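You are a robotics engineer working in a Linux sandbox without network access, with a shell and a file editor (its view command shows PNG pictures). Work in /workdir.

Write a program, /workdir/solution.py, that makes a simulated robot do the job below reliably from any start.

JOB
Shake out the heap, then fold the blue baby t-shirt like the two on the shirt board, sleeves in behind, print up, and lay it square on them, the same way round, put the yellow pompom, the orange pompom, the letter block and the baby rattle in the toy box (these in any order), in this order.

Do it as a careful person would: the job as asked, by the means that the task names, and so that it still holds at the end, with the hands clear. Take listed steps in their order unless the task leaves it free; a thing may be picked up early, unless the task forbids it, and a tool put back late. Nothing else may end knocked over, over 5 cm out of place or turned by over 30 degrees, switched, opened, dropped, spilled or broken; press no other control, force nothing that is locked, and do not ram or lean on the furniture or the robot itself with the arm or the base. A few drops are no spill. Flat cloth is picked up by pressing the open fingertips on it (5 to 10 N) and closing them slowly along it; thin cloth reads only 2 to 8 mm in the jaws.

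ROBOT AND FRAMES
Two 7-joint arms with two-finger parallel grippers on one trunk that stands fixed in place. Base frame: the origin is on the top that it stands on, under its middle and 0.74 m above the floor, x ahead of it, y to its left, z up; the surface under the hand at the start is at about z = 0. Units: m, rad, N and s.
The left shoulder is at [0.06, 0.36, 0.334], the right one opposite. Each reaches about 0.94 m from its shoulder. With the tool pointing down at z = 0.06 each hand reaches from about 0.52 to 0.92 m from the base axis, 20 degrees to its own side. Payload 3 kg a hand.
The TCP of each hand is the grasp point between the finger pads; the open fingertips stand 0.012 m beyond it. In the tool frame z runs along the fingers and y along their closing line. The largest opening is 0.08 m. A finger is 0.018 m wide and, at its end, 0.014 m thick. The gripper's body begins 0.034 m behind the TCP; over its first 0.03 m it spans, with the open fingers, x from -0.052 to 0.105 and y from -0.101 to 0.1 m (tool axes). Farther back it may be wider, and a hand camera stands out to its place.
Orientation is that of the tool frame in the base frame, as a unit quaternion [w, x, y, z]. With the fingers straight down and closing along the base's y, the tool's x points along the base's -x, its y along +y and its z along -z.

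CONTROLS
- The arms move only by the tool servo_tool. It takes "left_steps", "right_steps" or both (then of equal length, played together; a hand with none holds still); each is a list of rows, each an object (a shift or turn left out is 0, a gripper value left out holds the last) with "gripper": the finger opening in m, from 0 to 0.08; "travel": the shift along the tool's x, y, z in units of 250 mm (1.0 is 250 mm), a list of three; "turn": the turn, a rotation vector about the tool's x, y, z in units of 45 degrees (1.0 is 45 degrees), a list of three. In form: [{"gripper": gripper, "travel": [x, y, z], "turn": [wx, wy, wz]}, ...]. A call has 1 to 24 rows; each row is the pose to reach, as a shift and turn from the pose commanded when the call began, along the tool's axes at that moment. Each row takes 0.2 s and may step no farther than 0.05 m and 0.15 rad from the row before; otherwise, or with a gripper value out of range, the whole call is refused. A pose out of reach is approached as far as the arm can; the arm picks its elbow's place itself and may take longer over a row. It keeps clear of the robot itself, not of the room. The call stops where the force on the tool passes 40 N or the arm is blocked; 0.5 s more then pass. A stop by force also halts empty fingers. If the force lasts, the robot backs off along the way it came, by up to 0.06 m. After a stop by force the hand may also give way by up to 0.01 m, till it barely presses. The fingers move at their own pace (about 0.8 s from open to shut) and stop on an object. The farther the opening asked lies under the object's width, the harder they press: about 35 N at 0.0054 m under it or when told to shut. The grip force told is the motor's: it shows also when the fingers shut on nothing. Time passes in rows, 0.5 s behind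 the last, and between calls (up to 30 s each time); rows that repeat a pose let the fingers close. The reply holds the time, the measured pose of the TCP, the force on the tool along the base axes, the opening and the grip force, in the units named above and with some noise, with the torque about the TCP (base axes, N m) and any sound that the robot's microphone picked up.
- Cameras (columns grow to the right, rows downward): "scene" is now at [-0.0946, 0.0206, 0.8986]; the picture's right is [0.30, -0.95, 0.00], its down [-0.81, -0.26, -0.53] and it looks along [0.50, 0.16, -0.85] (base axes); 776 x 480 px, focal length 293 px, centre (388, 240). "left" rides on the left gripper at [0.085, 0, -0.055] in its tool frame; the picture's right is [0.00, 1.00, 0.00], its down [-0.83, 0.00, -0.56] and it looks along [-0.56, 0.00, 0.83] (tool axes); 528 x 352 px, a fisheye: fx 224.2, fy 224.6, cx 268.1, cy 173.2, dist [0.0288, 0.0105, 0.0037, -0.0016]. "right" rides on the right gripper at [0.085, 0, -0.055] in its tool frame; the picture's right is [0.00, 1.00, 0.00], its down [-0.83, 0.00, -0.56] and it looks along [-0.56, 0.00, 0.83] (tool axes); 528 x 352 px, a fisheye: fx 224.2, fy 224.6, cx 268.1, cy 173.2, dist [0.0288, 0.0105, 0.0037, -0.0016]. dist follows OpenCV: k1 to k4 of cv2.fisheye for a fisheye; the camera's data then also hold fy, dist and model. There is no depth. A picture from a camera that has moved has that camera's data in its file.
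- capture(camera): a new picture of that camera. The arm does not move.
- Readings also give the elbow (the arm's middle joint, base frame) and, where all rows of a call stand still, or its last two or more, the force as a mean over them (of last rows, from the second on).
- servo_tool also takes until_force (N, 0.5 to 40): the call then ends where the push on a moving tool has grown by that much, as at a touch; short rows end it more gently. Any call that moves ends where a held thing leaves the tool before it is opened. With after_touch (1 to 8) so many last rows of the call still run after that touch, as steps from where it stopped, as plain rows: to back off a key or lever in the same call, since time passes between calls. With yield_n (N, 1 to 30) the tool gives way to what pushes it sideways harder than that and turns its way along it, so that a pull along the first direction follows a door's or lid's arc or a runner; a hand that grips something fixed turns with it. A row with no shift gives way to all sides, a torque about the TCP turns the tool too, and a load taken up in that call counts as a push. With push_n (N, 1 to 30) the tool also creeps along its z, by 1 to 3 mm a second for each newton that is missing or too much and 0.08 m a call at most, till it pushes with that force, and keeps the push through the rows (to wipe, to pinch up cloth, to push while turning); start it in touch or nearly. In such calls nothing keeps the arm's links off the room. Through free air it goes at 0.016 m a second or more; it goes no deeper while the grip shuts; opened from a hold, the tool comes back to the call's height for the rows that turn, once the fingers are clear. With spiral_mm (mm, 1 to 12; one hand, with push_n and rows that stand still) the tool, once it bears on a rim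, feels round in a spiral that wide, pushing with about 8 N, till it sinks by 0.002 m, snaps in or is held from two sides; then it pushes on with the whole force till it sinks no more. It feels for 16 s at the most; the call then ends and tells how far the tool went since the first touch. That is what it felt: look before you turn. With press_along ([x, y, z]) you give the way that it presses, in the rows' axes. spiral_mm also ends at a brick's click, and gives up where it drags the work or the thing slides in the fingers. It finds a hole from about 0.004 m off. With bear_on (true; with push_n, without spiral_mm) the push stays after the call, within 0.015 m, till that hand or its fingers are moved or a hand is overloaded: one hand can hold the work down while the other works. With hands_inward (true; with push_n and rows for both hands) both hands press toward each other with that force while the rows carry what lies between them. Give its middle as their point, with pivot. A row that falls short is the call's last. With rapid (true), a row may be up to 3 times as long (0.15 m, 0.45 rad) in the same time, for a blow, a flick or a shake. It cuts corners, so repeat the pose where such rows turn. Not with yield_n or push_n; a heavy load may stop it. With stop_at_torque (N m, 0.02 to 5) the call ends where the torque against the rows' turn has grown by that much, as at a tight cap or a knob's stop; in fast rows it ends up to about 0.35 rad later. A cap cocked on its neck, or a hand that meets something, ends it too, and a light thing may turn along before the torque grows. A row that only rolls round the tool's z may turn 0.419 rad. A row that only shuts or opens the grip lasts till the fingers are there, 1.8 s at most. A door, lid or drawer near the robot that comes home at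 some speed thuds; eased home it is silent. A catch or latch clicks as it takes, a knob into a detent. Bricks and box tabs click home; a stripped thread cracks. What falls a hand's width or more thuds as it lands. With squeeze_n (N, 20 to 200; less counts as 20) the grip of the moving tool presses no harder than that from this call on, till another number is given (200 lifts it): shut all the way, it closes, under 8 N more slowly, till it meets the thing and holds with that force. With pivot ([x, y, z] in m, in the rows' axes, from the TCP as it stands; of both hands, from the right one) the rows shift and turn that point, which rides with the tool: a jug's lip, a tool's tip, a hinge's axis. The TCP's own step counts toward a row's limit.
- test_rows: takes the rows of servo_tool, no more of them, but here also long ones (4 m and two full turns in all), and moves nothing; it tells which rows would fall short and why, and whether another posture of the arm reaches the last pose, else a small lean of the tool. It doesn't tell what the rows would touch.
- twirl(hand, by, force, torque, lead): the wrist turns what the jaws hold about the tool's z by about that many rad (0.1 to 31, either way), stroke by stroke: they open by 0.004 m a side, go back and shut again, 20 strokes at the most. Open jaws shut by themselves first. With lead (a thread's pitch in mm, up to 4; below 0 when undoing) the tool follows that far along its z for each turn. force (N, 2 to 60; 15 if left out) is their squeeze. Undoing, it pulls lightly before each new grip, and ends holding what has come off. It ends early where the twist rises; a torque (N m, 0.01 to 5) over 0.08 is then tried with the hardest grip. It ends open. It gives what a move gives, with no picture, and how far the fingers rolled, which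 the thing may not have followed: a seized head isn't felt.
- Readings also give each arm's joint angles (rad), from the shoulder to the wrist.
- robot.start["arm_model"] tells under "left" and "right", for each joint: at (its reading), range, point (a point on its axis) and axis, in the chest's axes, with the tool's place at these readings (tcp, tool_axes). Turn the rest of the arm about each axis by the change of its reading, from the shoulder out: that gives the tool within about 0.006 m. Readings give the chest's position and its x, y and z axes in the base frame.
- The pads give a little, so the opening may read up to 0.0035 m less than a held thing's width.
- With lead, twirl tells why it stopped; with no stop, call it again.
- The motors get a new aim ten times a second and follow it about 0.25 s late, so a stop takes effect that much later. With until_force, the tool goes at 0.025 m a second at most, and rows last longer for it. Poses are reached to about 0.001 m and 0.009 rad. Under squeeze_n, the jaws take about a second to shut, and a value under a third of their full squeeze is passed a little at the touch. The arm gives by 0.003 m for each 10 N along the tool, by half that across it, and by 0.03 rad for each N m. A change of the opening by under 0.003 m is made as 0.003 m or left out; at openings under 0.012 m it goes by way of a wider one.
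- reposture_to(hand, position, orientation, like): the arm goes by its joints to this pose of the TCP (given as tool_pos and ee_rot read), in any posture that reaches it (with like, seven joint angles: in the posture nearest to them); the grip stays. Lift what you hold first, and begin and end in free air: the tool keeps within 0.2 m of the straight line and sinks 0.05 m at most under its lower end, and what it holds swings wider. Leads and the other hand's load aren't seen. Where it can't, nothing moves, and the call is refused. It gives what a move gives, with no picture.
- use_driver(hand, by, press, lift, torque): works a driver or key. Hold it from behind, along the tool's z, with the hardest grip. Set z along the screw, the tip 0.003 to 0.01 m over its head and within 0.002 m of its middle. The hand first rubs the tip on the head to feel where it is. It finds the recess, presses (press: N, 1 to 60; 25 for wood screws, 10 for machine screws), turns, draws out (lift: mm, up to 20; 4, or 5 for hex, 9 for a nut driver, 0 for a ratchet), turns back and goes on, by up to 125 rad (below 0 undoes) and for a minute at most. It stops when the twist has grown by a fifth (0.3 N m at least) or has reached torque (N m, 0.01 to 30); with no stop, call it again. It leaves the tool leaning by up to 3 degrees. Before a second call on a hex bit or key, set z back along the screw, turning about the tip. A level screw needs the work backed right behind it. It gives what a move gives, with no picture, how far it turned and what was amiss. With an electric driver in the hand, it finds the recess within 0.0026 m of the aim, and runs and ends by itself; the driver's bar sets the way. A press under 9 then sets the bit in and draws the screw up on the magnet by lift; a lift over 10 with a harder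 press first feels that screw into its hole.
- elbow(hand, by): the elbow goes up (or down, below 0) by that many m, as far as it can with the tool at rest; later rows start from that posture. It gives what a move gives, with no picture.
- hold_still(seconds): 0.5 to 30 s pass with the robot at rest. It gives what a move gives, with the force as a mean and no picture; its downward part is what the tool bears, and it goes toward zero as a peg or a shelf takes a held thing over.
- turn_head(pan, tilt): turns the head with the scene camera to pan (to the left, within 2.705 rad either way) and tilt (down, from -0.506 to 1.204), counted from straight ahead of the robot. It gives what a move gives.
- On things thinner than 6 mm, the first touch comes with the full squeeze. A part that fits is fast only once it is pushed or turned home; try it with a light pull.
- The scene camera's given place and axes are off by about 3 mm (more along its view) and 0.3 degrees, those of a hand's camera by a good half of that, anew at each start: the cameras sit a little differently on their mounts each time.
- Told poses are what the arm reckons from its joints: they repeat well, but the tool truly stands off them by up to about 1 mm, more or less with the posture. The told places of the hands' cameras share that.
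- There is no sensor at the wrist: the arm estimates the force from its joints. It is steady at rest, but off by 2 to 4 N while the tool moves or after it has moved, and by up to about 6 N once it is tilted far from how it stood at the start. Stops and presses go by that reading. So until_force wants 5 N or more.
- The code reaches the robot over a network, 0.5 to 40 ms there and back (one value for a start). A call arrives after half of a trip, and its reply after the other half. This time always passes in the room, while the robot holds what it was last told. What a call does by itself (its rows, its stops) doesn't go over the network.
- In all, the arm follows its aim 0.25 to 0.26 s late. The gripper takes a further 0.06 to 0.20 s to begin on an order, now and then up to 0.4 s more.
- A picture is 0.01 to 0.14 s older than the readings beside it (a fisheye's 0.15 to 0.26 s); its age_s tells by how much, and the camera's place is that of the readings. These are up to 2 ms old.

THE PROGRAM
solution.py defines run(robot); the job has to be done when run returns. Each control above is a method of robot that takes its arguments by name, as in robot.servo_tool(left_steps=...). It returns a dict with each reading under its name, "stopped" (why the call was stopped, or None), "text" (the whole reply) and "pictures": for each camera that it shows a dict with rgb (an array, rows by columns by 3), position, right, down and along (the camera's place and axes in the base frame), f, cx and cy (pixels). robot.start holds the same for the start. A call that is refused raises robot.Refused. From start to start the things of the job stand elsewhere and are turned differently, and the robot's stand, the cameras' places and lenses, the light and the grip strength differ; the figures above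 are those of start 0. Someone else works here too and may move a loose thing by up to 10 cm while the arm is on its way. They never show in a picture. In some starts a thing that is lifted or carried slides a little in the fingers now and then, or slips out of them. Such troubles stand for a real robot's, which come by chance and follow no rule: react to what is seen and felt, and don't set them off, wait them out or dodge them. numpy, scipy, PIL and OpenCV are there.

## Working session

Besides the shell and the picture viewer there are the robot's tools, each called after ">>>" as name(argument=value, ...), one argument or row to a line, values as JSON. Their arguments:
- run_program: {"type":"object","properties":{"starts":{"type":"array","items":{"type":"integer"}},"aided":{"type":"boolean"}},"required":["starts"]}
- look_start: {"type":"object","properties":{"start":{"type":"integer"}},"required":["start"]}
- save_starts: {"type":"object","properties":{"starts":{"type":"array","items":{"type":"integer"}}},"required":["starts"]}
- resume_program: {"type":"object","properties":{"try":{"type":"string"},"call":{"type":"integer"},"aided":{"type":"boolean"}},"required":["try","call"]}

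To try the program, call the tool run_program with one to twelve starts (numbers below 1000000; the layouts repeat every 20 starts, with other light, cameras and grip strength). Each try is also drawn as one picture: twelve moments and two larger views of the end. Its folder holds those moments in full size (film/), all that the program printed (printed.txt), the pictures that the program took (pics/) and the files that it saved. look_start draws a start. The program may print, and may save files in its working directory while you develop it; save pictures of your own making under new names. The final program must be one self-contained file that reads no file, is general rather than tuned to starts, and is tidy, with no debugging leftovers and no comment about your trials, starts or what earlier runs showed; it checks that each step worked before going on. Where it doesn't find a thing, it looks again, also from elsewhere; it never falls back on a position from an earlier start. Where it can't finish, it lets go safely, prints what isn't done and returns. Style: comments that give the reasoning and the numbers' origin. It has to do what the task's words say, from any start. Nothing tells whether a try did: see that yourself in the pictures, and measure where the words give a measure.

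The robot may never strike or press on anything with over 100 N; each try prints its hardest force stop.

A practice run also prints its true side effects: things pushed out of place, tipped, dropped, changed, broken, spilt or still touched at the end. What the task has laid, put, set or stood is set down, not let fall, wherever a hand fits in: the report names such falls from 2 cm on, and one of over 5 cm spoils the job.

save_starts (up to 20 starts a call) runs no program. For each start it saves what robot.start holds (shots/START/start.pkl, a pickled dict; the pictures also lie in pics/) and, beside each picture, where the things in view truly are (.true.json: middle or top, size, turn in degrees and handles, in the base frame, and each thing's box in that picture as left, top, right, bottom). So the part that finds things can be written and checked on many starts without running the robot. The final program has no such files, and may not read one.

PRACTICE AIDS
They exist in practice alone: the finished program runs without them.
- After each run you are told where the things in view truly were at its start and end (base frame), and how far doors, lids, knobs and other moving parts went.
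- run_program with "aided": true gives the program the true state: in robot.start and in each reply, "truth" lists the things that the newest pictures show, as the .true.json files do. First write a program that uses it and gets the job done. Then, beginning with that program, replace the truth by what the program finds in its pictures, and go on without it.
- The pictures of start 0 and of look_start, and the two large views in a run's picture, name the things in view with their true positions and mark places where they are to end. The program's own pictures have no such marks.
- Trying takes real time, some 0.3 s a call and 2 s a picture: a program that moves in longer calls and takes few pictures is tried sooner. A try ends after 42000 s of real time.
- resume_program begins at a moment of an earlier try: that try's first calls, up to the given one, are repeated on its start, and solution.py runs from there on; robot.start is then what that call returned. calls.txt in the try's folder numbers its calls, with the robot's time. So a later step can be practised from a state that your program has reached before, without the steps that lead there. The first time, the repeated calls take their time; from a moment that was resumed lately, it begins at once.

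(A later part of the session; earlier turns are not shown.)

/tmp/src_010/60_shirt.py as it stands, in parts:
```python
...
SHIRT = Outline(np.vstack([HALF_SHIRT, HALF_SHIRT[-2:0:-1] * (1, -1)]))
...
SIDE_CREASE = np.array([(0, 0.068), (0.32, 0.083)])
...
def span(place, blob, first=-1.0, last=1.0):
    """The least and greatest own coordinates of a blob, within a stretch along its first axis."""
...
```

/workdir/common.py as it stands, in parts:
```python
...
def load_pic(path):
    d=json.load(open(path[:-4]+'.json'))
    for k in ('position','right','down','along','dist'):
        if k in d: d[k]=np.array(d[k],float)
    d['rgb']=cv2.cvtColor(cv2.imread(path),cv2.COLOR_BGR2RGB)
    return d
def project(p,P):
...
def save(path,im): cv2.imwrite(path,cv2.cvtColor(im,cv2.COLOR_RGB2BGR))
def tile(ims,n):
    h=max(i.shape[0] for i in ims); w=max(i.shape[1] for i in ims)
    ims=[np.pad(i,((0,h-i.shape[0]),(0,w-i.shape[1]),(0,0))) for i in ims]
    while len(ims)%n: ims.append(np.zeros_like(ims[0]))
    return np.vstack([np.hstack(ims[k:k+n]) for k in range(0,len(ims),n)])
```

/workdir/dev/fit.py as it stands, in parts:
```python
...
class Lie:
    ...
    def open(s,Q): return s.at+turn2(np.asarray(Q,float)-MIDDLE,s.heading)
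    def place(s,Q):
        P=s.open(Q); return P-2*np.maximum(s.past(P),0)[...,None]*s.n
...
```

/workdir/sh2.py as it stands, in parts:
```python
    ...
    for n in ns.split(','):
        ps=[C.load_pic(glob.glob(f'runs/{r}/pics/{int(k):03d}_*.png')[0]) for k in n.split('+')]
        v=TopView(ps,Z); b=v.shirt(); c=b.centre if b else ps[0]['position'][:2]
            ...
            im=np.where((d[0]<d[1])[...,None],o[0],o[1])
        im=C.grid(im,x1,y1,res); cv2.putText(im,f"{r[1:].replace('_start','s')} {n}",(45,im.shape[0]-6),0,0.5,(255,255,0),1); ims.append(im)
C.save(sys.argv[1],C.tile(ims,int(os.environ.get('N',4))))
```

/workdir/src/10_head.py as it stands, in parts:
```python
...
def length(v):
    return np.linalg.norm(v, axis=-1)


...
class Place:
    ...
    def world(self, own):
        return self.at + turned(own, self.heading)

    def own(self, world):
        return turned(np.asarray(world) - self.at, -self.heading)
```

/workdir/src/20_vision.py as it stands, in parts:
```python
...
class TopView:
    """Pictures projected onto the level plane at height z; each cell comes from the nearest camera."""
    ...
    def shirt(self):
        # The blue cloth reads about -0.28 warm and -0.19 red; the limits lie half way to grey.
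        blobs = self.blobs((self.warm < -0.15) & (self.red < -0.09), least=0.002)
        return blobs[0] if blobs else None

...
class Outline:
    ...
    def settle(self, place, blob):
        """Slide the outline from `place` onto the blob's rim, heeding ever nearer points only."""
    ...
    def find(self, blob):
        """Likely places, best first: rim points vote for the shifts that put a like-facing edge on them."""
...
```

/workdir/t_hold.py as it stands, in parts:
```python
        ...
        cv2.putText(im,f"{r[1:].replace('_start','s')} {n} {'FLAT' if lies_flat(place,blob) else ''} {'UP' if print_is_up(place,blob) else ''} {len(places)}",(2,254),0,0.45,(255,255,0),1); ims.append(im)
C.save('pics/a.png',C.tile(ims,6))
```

>>> run_program(
  starts=[0],
  aided=true,
)

```text
start 0: the program ran to its end; ended at 5 s after 242 calls; force stops 0; side effects: none; picture: runs/013_start0/film.png
truly, at the start (base frame, m): blue baby t-shirt middle [0.462, -0.074, 0.03], its own corners (two of the hem, then the upper outer ends) [[0.477, -0.103, 0.001], [0.414, -0.128, 0.002], [0.385, -0.109, 0.001], [0.524, -0.022, 0.001]], the middle of its top edge [0.426, -0.087, 0.034], 22% lying open; pompom middle [0.229, 0.216, 0.028], turned 178.0 degrees; toy box top [0.472, 0.168, 0.01], turned -92.0 degrees; pompom middle [0.245, 0.13, 0.028], turned -92.0 degrees; letter block middle [0.339, 0.235, 0.024], turned -84.0 degrees; baby rattle middle [0.335, 0.131, 0.021], turned -98.0 degrees; light switch rocker middle [0.786, 0.4, 0.453], turned to 7.0 degrees (shut -7.0, open 7.0); toy box middle [0.472, 0.168, 0.031], turned -92.0 degrees; toy board middle [0.382, 0.171, 0.003], turned -92.0 degrees; sewing tub middle [0.678, 0.201, 0.035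], turned -90.0 degrees
truly, at the end (base frame, m): blue baby t-shirt middle [0.462, -0.074, 0.03], its own corners (two of the hem, then the upper outer ends) [[0.477, -0.103, 0.001], [0.414, -0.128, 0.002], [0.385, -0.109, 0.001], [0.524, -0.022, 0.001]], the middle of its top edge [0.426, -0.087, 0.034], 22% lying open; pompom middle [0.229, 0.216, 0.028], turned 178.0 degrees; toy box top [0.472, 0.168, 0.01], turned -92.0 degrees; pompom middle [0.245, 0.13, 0.028], turned -92.0 degrees; letter block middle [0.339, 0.235, 0.024], turned -84.0 degrees; baby rattle middle [0.335, 0.131, 0.021], turned -98.0 degrees; folded baby t-shirt middle [0.449, -0.544, 0.036], turned -87.0 degrees; folded baby t-shirt middle [0.456, -0.542, 0.016], turned -89.0 degrees; shirt board middle [0.453, -0.541, 0.003], turned -88.0 degrees; toy board middle [0.382, 0.171, 0.003], turned -92.0 degrees; toy box middle [0.472, 0.168, 0.031], turned -92.0 degrees; light switch rocker middle [0.786, 0.4, 0.453], turned to 7.0 degrees (shut -7.0, open 7.0); sewing tub middle [0.678, 0.201, 0.035], turned -90.0 degrees
truly, parts that move: light switch rocker turns from -7 (shut) to 7 (open) degrees: 7 at the start, 7 to 7 on the way, 7 at the end
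```

```bash
cd /workdir; grep -v '#' runs/013_start0/log.txt; grep test: runs/013_start0/log.txt | sed 's/.*test: //' | cut -c1-200 | sed -n '1,12p'
```

```text
[ 0.42 -0.1 ] 0 0.09  Y Y Y Y Y Y
[ 0.42 -0.1 ] 0 0.1  . Y Y Y . Y
[ 0.42 -0.1 ] 0 0.11  . . Y Y Y Y
[ 0.42 -0.1 ] 0 0.12  . Y Y Y Y Y
[ 0.42 -0.1 ] 0 0.13  Y Y Y Y Y Y
[ 0.35 -0.2 ] 60 0.09  . . Y Y Y Y
[ 0.35 -0.2 ] 60 0.1  . Y Y Y Y Y
[ 0.35 -0.2 ] 60 0.11  . Y Y Y Y Y
[ 0.35 -0.2 ] 60 0.12  . Y Y Y Y Y
[ 0.35 -0.2 ] 60 0.13  . Y Y Y Y Y
[0.48 0.08] 60 0.09  . . Y Y . .
[0.48 0.08] 60 0.1  . . Y Y Y Y
[0.48 0.08] 60 0.11  . Y Y Y Y Y
[0.48 0.08] 60 0.12  . . Y Y Y Y
[0.48 0.08] 60 0.13  . Y Y Y Y Y
[ 0.48 -0.2 ] -70 0.09  Y Y Y Y Y Y
[ 0.48 -0.2 ] -70 0.1  Y Y Y Y Y Y
[ 0.48 -0.2 ] -70 0.11  Y Y Y Y Y Y
[ 0.48 -0.2 ] -70 0.12  Y Y Y Y Y Y
[ 0.48 -0.2 ] -70 0.13  Y Y Y Y Y Y
[0.37 0.08] -70 0.09  Y Y Y Y Y Y
[0.37 0.08] -70 0.1  Y Y Y Y Y Y
[0.37 0.08] -70 0.11  Y Y Y Y Y Y
[0.37 0.08] -70 0.12  Y Y Y Y Y Y
[0.37 0.08] -70 0.13  Y Y Y Y Y Y
[ 0.3  -0.05] -45 0.09  Y . . . . .
[ 0.3  -0.05] -45 0.1  Y . . . . .
[ 0.3  -0.05] -45 0.11  . . . . . Y
[ 0.3  -0.05] -45 0.12  . . . . . Y
[ 0.3  -0.05] -45 0.13  Y . . . . .
[ 0.52 -0.25] -45 0.09  . . Y Y . .
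[ 0.52 -0.25] -45 0.1  Y Y . Y . .
[ 0.52 -0.25] -45 0.11  . . . Y Y Y
[ 0.52 -0.25] -45 0.12  . Y Y Y Y Y
[ 0.52 -0.25] -45 0.13  Y . Y Y Y .
[ 0.42 -0.1 ] 30 0.09  Y . Y Y . .
[ 0.42 -0.1 ] 30 0.1  . Y Y Y Y .
[ 0.42 -0.1 ] 30 0.11  . . Y Y Y Y
[ 0.42 -0.1 ] 30 0.12  . . Y Y Y Y
[ 0.42 -0.1 ] 30 0.13  . Y Y Y Y Y
left hand would fall short: row 7 (row 7: the arm would meet the other arm; short by 0.021 m and 0.0 rad; another posture of the arm reaches the last pose)
left hand would fall short: row 7 (row 7: the arm would meet the other arm; short by 0.011 m and 0.0 rad; another posture of the arm reaches the last pose)
left hand would fall short: row 7 (row 7: the arm would meet the other arm; short by 0.011 m and 0.0 rad; another posture of the arm reaches the last pose)
left hand would fall short: row 7 (row 7: the arm would meet the other arm; short by 0.022 m and 0.0 rad; another posture of the arm reaches the last pose)
left hand would fall short: row 7 (row 7: the arm would meet the other arm; short by 0.011 m and 0.0 rad; another posture of the arm reaches the last pose)
left hand would fall short: row 8 (row 8: the arm would meet the other arm; short by 0.044 m and 0.017 rad; another posture of the arm reaches the last pose)
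left hand would fall short: row 9 (row 9: the arm would meet the other arm; short by 0.042 m and 0.0 rad; another posture of the arm reaches the last pose)
left hand would fall short: row 8 (row 8: the arm would meet the other arm; short by 0.038 m and 0.017 rad; another posture of the arm reaches the last pose)
left hand would fall short: row 8 (row 8: the arm would meet the other arm; short by 0.025 m and 0.017 rad; another posture of the arm reaches the last pose)
left hand would fall short: row 8 (row 8: the arm would meet the other arm; short by 0.032 m and 0.017 rad; another posture of the arm reaches the last pose)
left hand would fall short: row 8 (row 8: the arm would meet the other arm; short by 0.023 m and 0.017 rad; another posture of the arm reaches the last pose)
left hand would fall short: row 8 (row 8: the arm would meet the other arm; short by 0.011 m and 0.017 rad; another posture of the arm reaches the last pose)
```

```bash
cd /workdir; cat > t_side.py <<'E'
import glob,sys,os
for f in sorted(glob.glob('src/[1-5]*.py')): exec(open(f).read())
import common as C
np.set_printoptions(precision=3,suppress=True,linewidth=200)
ims=[]
for a in sys.argv[1:]:
    r,ns=a.split(':'); place=None
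    for n in ns.split(','):
        ps=[C.load_pic(glob.glob(f'runs/{r}/pics/{int(k):03d}_*.png')[0]) for k in n.split('+')]
        v=TopView(ps,0.006); b=v.shirt()
        if place is None: place=SHIRT.find(b)[0]
        e=np.array([span(place,b,a,a+0.03)[:,1] for a in np.arange(0.01,0.31,0.04)]).T
        s=SHIRT.settle(place,b)
        print(r,n,'len',span(place,b)[:,0],'settle',place.own(s.at),np.degrees(s.heading-place.heading).round(1)); print(e)
        A,B=np.meshgrid(np.arange(0.37,-0.03,-0.0011),np.arange(0.22,-0.22,-0.0011),indexing='ij'); W=place.world(np.dstack([A,B])); best=None
        for p in ps:
            uv=C.project(p,np.dstack([W,np.full(A.shape,0.006)])).astype(np.float32); d=length(W-p['position'][:2])+10*((uv[...,1]>0.62*p['rgb'].shape[0])|(uv[...,1]<0))
            o=cv2.remap(p['rgb'],uv[...,0]-.5,uv[...,1]-.5,cv2.INTER_CUBIC)
            im,best=(o,d) if best is None else (np.where((d<best)[...,None],o,im),np.minimum(d,best))
        im=im.copy(); px=lambda q:np.round((np.array([0.37,0.22])-q)/0.0011)[...,::-1].astype(np.int32)
        cv2.polylines(im,[px(SHIRT.polygon)],True,(255,255,255),1)
        for sd in (1,-1): cv2.polylines(im,[px(SIDE_CREASE*(1,sd))],False,(255,0,0),1)
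        cv2.putText(im,f"{r[1:].replace('_start','s')} {n}",(5,im.shape[0]-6),0,0.5,(255,255,0),1); ims.append(im)
C.save('pics/a.png',C.tile(ims,int(os.environ.get('N',4))))
E
python3 t_side.py 012_start8:109+110,124+125,139+140 012_start12:88+89,104+105,119+120 012_start0:142+143,157+158
```

```text
012_start8 109+110 len [-0.003  0.335] settle [-0. -0.] 0.0
[[-0.125 -0.126 -0.127 -0.129 -0.176 -0.203 -0.2   -0.143]
 [ 0.129  0.129  0.128  0.128  0.124  0.171  0.183  0.128]]
012_start8 124+125 len [-0.006  0.332] settle [ 0.    -0.001] 0.7
[[-0.127 -0.127 -0.127 -0.128 -0.176 -0.205 -0.199 -0.138]
 [ 0.037  0.049  0.064  0.072  0.072  0.074  0.089  0.081]]
012_start8 139+140 len [-0.003  0.333] settle [-0.003 -0.008] -0.8
[[-0.075 -0.074 -0.072 -0.073 -0.074 -0.075 -0.076 -0.076]
 [ 0.046  0.053  0.066  0.074  0.073  0.074  0.091  0.082]]
012_start12 88+89 len [0.001 0.339] settle [0.    0.001] -0.9
[[-0.125 -0.121 -0.118 -0.114 -0.115 -0.151 -0.146 -0.084]
 [ 0.127  0.128  0.128  0.129  0.175  0.197  0.191  0.132]]
012_start12 104+105 len [0.001 0.337] settle [-0.001 -0.01 ] 8.3
[[-0.133 -0.13  -0.124 -0.118 -0.116 -0.151 -0.149 -0.083]
 [ 0.043  0.061  0.07   0.074  0.077  0.082  0.087  0.091]]
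012_start12 119+120 len [-0.002  0.337] settle [-0.002 -0.005] 1.1
[[-0.077 -0.074 -0.071 -0.067 -0.067 -0.063 -0.06  -0.049]
 [ 0.043  0.062  0.071  0.075  0.077  0.081  0.086  0.088]]
012_start0 142+143 len [0.001 0.336] settle [-0.  0.] -0.0
[[-0.131 -0.125 -0.123 -0.122 -0.119 -0.163 -0.176 -0.108]
 [ 0.117  0.12   0.125  0.128  0.175  0.199  0.2    0.131]]
012_start0 157+158 len [0.001 0.334] settle [ 0.    -0.003] 5.2
[[-0.131 -0.125 -0.122 -0.118 -0.116 -0.164 -0.175 -0.103]
 [ 0.077  0.078  0.079  0.081  0.083  0.086  0.088  0.088]]
```

View /workdir/pics/a.png

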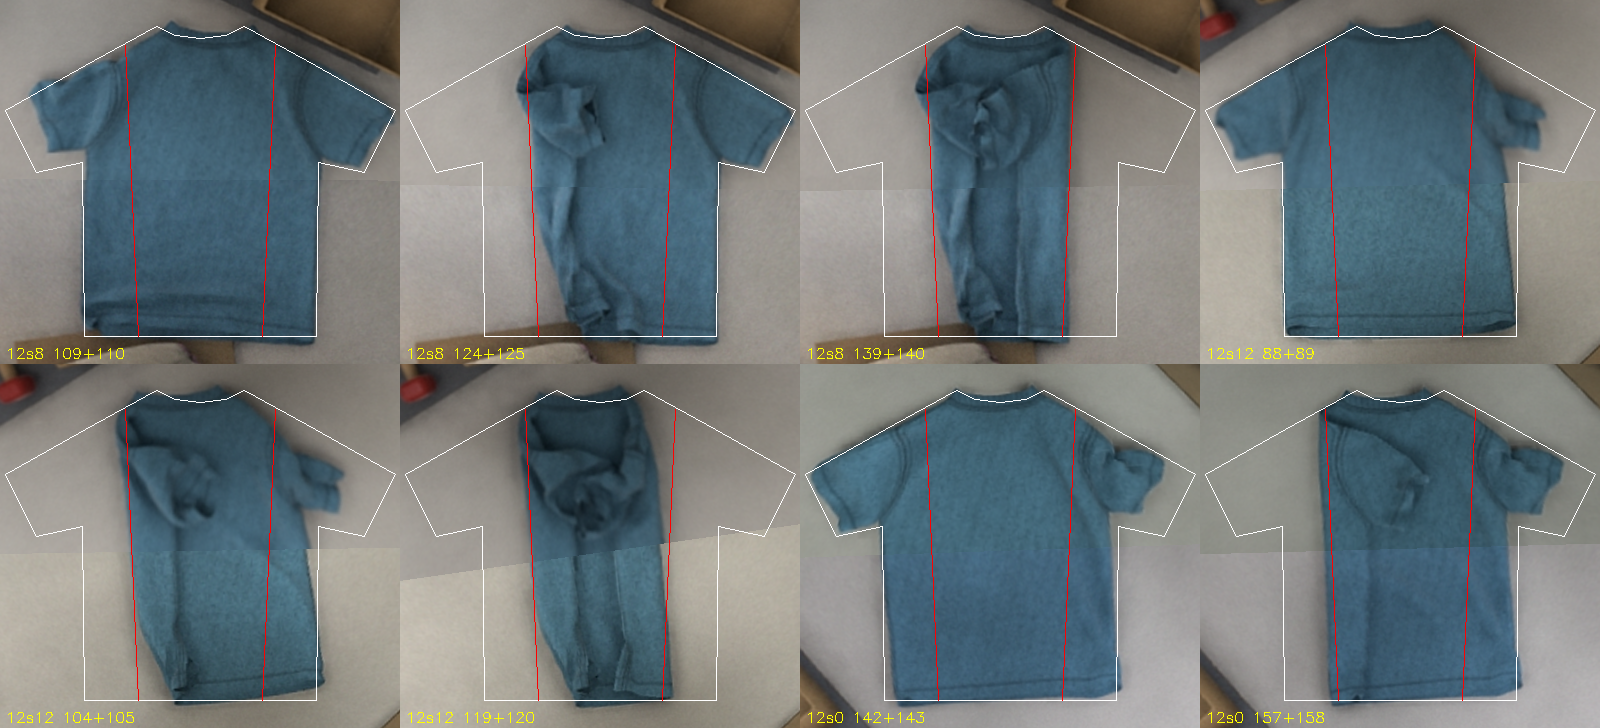

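```bash
cd /workdir; f(){ awk -v a=$2 -v b=$3 '{ if (match($0,/#[0-9]+/)) n=substr($0,RSTART+1,RLENGTH-1)+0; if (n>=a && n<=b && $0 !~ /pic|test/) print substr($0,1,'${4:-150}') }' runs/$1/log.txt; }; f 012_start12 72 100 | grep -v truth; echo;  f 012_start8 90 101 | grep -v truth; echo; f 012_start0 119 130 | grep -v truth; python3 - <<'E'
from common import *
fs=['012_start12/pics/091_left','012_start12/pics/092_right','012_start12/pics/107_left','012_start12/pics/108_right','012_start8/pics/112_left','012_start8/pics/113_right']
save('pics/a.png',tile([load_pic('runs/'+f+'.png')['rgb'][:250] for f in fs],3))
E
```

```text
   #73 [1369s t=117.4] 8 l:[0.266,0.096,0.14] Fz-2 w39.5 e0.66 r:[0.226,-0.125,0.14] Fz0 w39.8 e0.64  
   #76 [1376s t=119.5] 3 l:[0.28,0.089,0.04] Fz1 w39.5 e0.62 r:[0.227,-0.126,0.04] Fz1 w39.8 e0.56  
   #77 [1394s t=121.5] 4 until_force l:[0.281,0.089,0.015] Fz2 w39.5 e0.61 r:[0.226,-0.126,0.015] Fz2 w39.7 e0.53 stopped in row 4 (left hand): the fo
   #78 [1420s t=123.4] 7 push_n l:[0.298,0.08,0.015] Fz3 w2.5 e0.60 r:[0.243,-0.135,0.015] Fz11 w2.3 e0.53  
   #79 [1430s t=124.1] 1 l:[0.298,0.08,0.015] Fz3 w2.5 e0.60 r:[0.244,-0.135,0.015] Fz8 w2.3 e0.53  
   #80 [1471s t=127.0] 12 l:[0.456,-0.001,0.019] Fz1 w2.5 e0.56 r:[0.309,-0.17,0.021] Fz2 w2.3 e0.51  
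   #82 [1493s t=128.2] 1 l:[0.456,-0.002,0.019] Fz-0 w30.4 e0.56 r:[0.309,-0.17,0.02] Fz2 w30.4 e0.51  
   #83 [1507s t=129.4] 3 l:[0.457,-0.002,0.108] Fz-1 w30.5 e0.60 r:[0.309,-0.171,0.11] Fz-2 w30.4 e0.56  
   #84 [1511s t=131.1] 6 l:[0.482,0.062,0.27] Fz0 w30.5 e0.65 r:[0.335,-0.188,0.271] Fz0 w30.4 e0.53  
side 1 edges [0.05  0.063 0.064 0.06  0.059] length [-0.     0.339]
   #87 [1518s t=133.2] 7 l:[0.611,-0.079,0.139] Fz1 w40.6 e0.52 r:[0.456,-0.243,0.139] Fz-0 w40.3 e0.61  
   #90 [1528s t=135.4] 3 l:[0.582,-0.066,0.04] Fz-1 w40.6 e0.48 r:[0.456,-0.244,0.04] Fz2 w40.3 e0.56  
   #91 [1552s t=137.3] 4 until_force l:[0.581,-0.067,0.017] Fz1 w40.6 e0.46 r:[0.456,-0.245,0.015] Fz3 w40.3 e0.54 stopped in row 4 (left hand): the f
   #92 [1583s t=139.2] 7 push_n l:[0.565,-0.058,0.016] Fz6 w2.8 e0.47 r:[0.439,-0.236,0.015] Fz7 w2.5 e0.55  
   #93 [1595s t=139.9] 1 l:[0.565,-0.058,0.016] Fz7 w2.8 e0.47 r:[0.439,-0.236,0.015] Fz7 w2.5 e0.55  
   #94 [1635s t=142.5] 10 l:[0.431,0.007,0.024] Fz2 w2.8 e0.55 r:[0.37,-0.204,0.025] Fz2 w2.4 e0.58  
   #96 [1669s t=144.2] 1 l:[0.431,0.007,0.024] Fz1 w29.8 e0.55 r:[0.37,-0.204,0.025] Fz2 w29.9 e0.58  
   #97 [1685s t=145.5] 3 l:[0.43,0.007,0.113] Fz-0 w29.8 e0.60 r:[0.37,-0.204,0.115] Fz-1 w29.9 e0.63  
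   #98 [1688s t=147.2] 6 l:[0.454,0.072,0.27] Fz-0 w29.8 e0.65 r:[0.341,-0.194,0.27] Fz-0 w29.9 e0.57  
side -1 edges [0.097 0.095 0.092 0.092 0.089] length [-0.002  0.337]
STAGE across

   #90 [1846s t=157.9] 8 l:[0.206,-0.074,0.14] Fz-0 w40.0 e0.64 r:[0.358,-0.241,0.14] Fz-1 w39.7 e0.66  
   #93 [1851s t=159.4] 3 l:[0.231,-0.062,0.039] Fz1 w40.0 e0.60 r:[0.36,-0.24,0.04] Fz-1 w39.7 e0.63  
   #94 [1862s t=161.2] 4 until_force l:[0.233,-0.062,0.02] Fz2 w40.0 e0.59 r:[0.361,-0.24,0.019] Fz0 w39.7 e0.61 stopped in row 4 (right hand): the fo
   #95 [1887s t=163.1] 7 push_n l:[0.25,-0.054,0.014] Fz4 w2.3 e0.58 r:[0.379,-0.231,0.015] Fz2 w2.9 e0.61  
   #96 [1897s t=163.8] 1 l:[0.25,-0.054,0.014] Fz6 w2.3 e0.58 r:[0.379,-0.231,0.016] Fz2 w2.9 e0.61  
   #97 [1931s t=166.4] 10 l:[0.389,0.012,0.02] Fz0 w2.3 e0.58 r:[0.443,-0.201,0.023] Fz6 w2.9 e0.60  
   #99 [1967s t=169.1] 1 l:[0.389,0.012,0.02] Fz0 w30.3 e0.58 r:[0.443,-0.201,0.024] Fz1 w29.8 e0.60  
   #100 [1979s t=170.2] 3 l:[0.388,0.012,0.11] Fz-0 w30.3 e0.62 r:[0.442,-0.202,0.109] Fz-0 w29.9 e0.64  
   #101 [1986s t=171.9] 6 l:[0.366,0.077,0.27] Fz1 w30.3 e0.66 r:[0.475,-0.192,0.27] Fz1 w29.9 e0.66  

   #119 [1992s t=202.9] 8 l:[0.403,0.011,0.14] Fz0 w39.5 e0.62 r:[0.628,-0.084,0.14] Fz-0 w39.5 e0.56  
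   #122 [1998s t=204.3] 3 l:[0.384,0.015,0.04] Fz2 w39.5 e0.58 r:[0.596,-0.072,0.04] Fz-0 w39.5 e0.52  
   #123 [2008s t=205.9] 4 until_force l:[0.383,0.016,0.023] Fz2 w39.5 e0.57 r:[0.592,-0.069,0.023] Fz-1 w39.5 e0.51 stopped in row 3 (left hand): the 
   #124 [2033s t=207.9] 7 push_n l:[0.37,0.001,0.02] Fz1 w1.9 e0.57 r:[0.579,-0.081,0.016] Fz8 w1.9 e0.52  
   #125 [2042s t=208.6] 1 l:[0.37,0.001,0.02] Fz1 w1.9 e0.57 r:[0.579,-0.081,0.016] Fz8 w1.9 e0.52  
   #126 [2084s t=211.6] 12 l:[0.333,-0.044,0.022] Fz2 w1.5 e0.56 r:[0.458,-0.231,0.02] Fz4 w1.9 e0.59  
   #128 [2120s t=214.0] 1 l:[0.332,-0.044,0.022] Fz1 w29.6 e0.56 r:[0.458,-0.232,0.021] Fz-0 w30.0 e0.59  
   #129 [2130s t=215.1] 3 l:[0.344,-0.053,0.112] Fz0 w29.6 e0.61 r:[0.478,-0.248,0.107] Fz-1 w30.0 e0.63  
   #130 [2134s t=216.8] 6 l:[0.305,-0.073,0.27] Fz1 w29.6 e0.66 r:[0.522,-0.266,0.27] Fz0 w30.0 e0.66  
```

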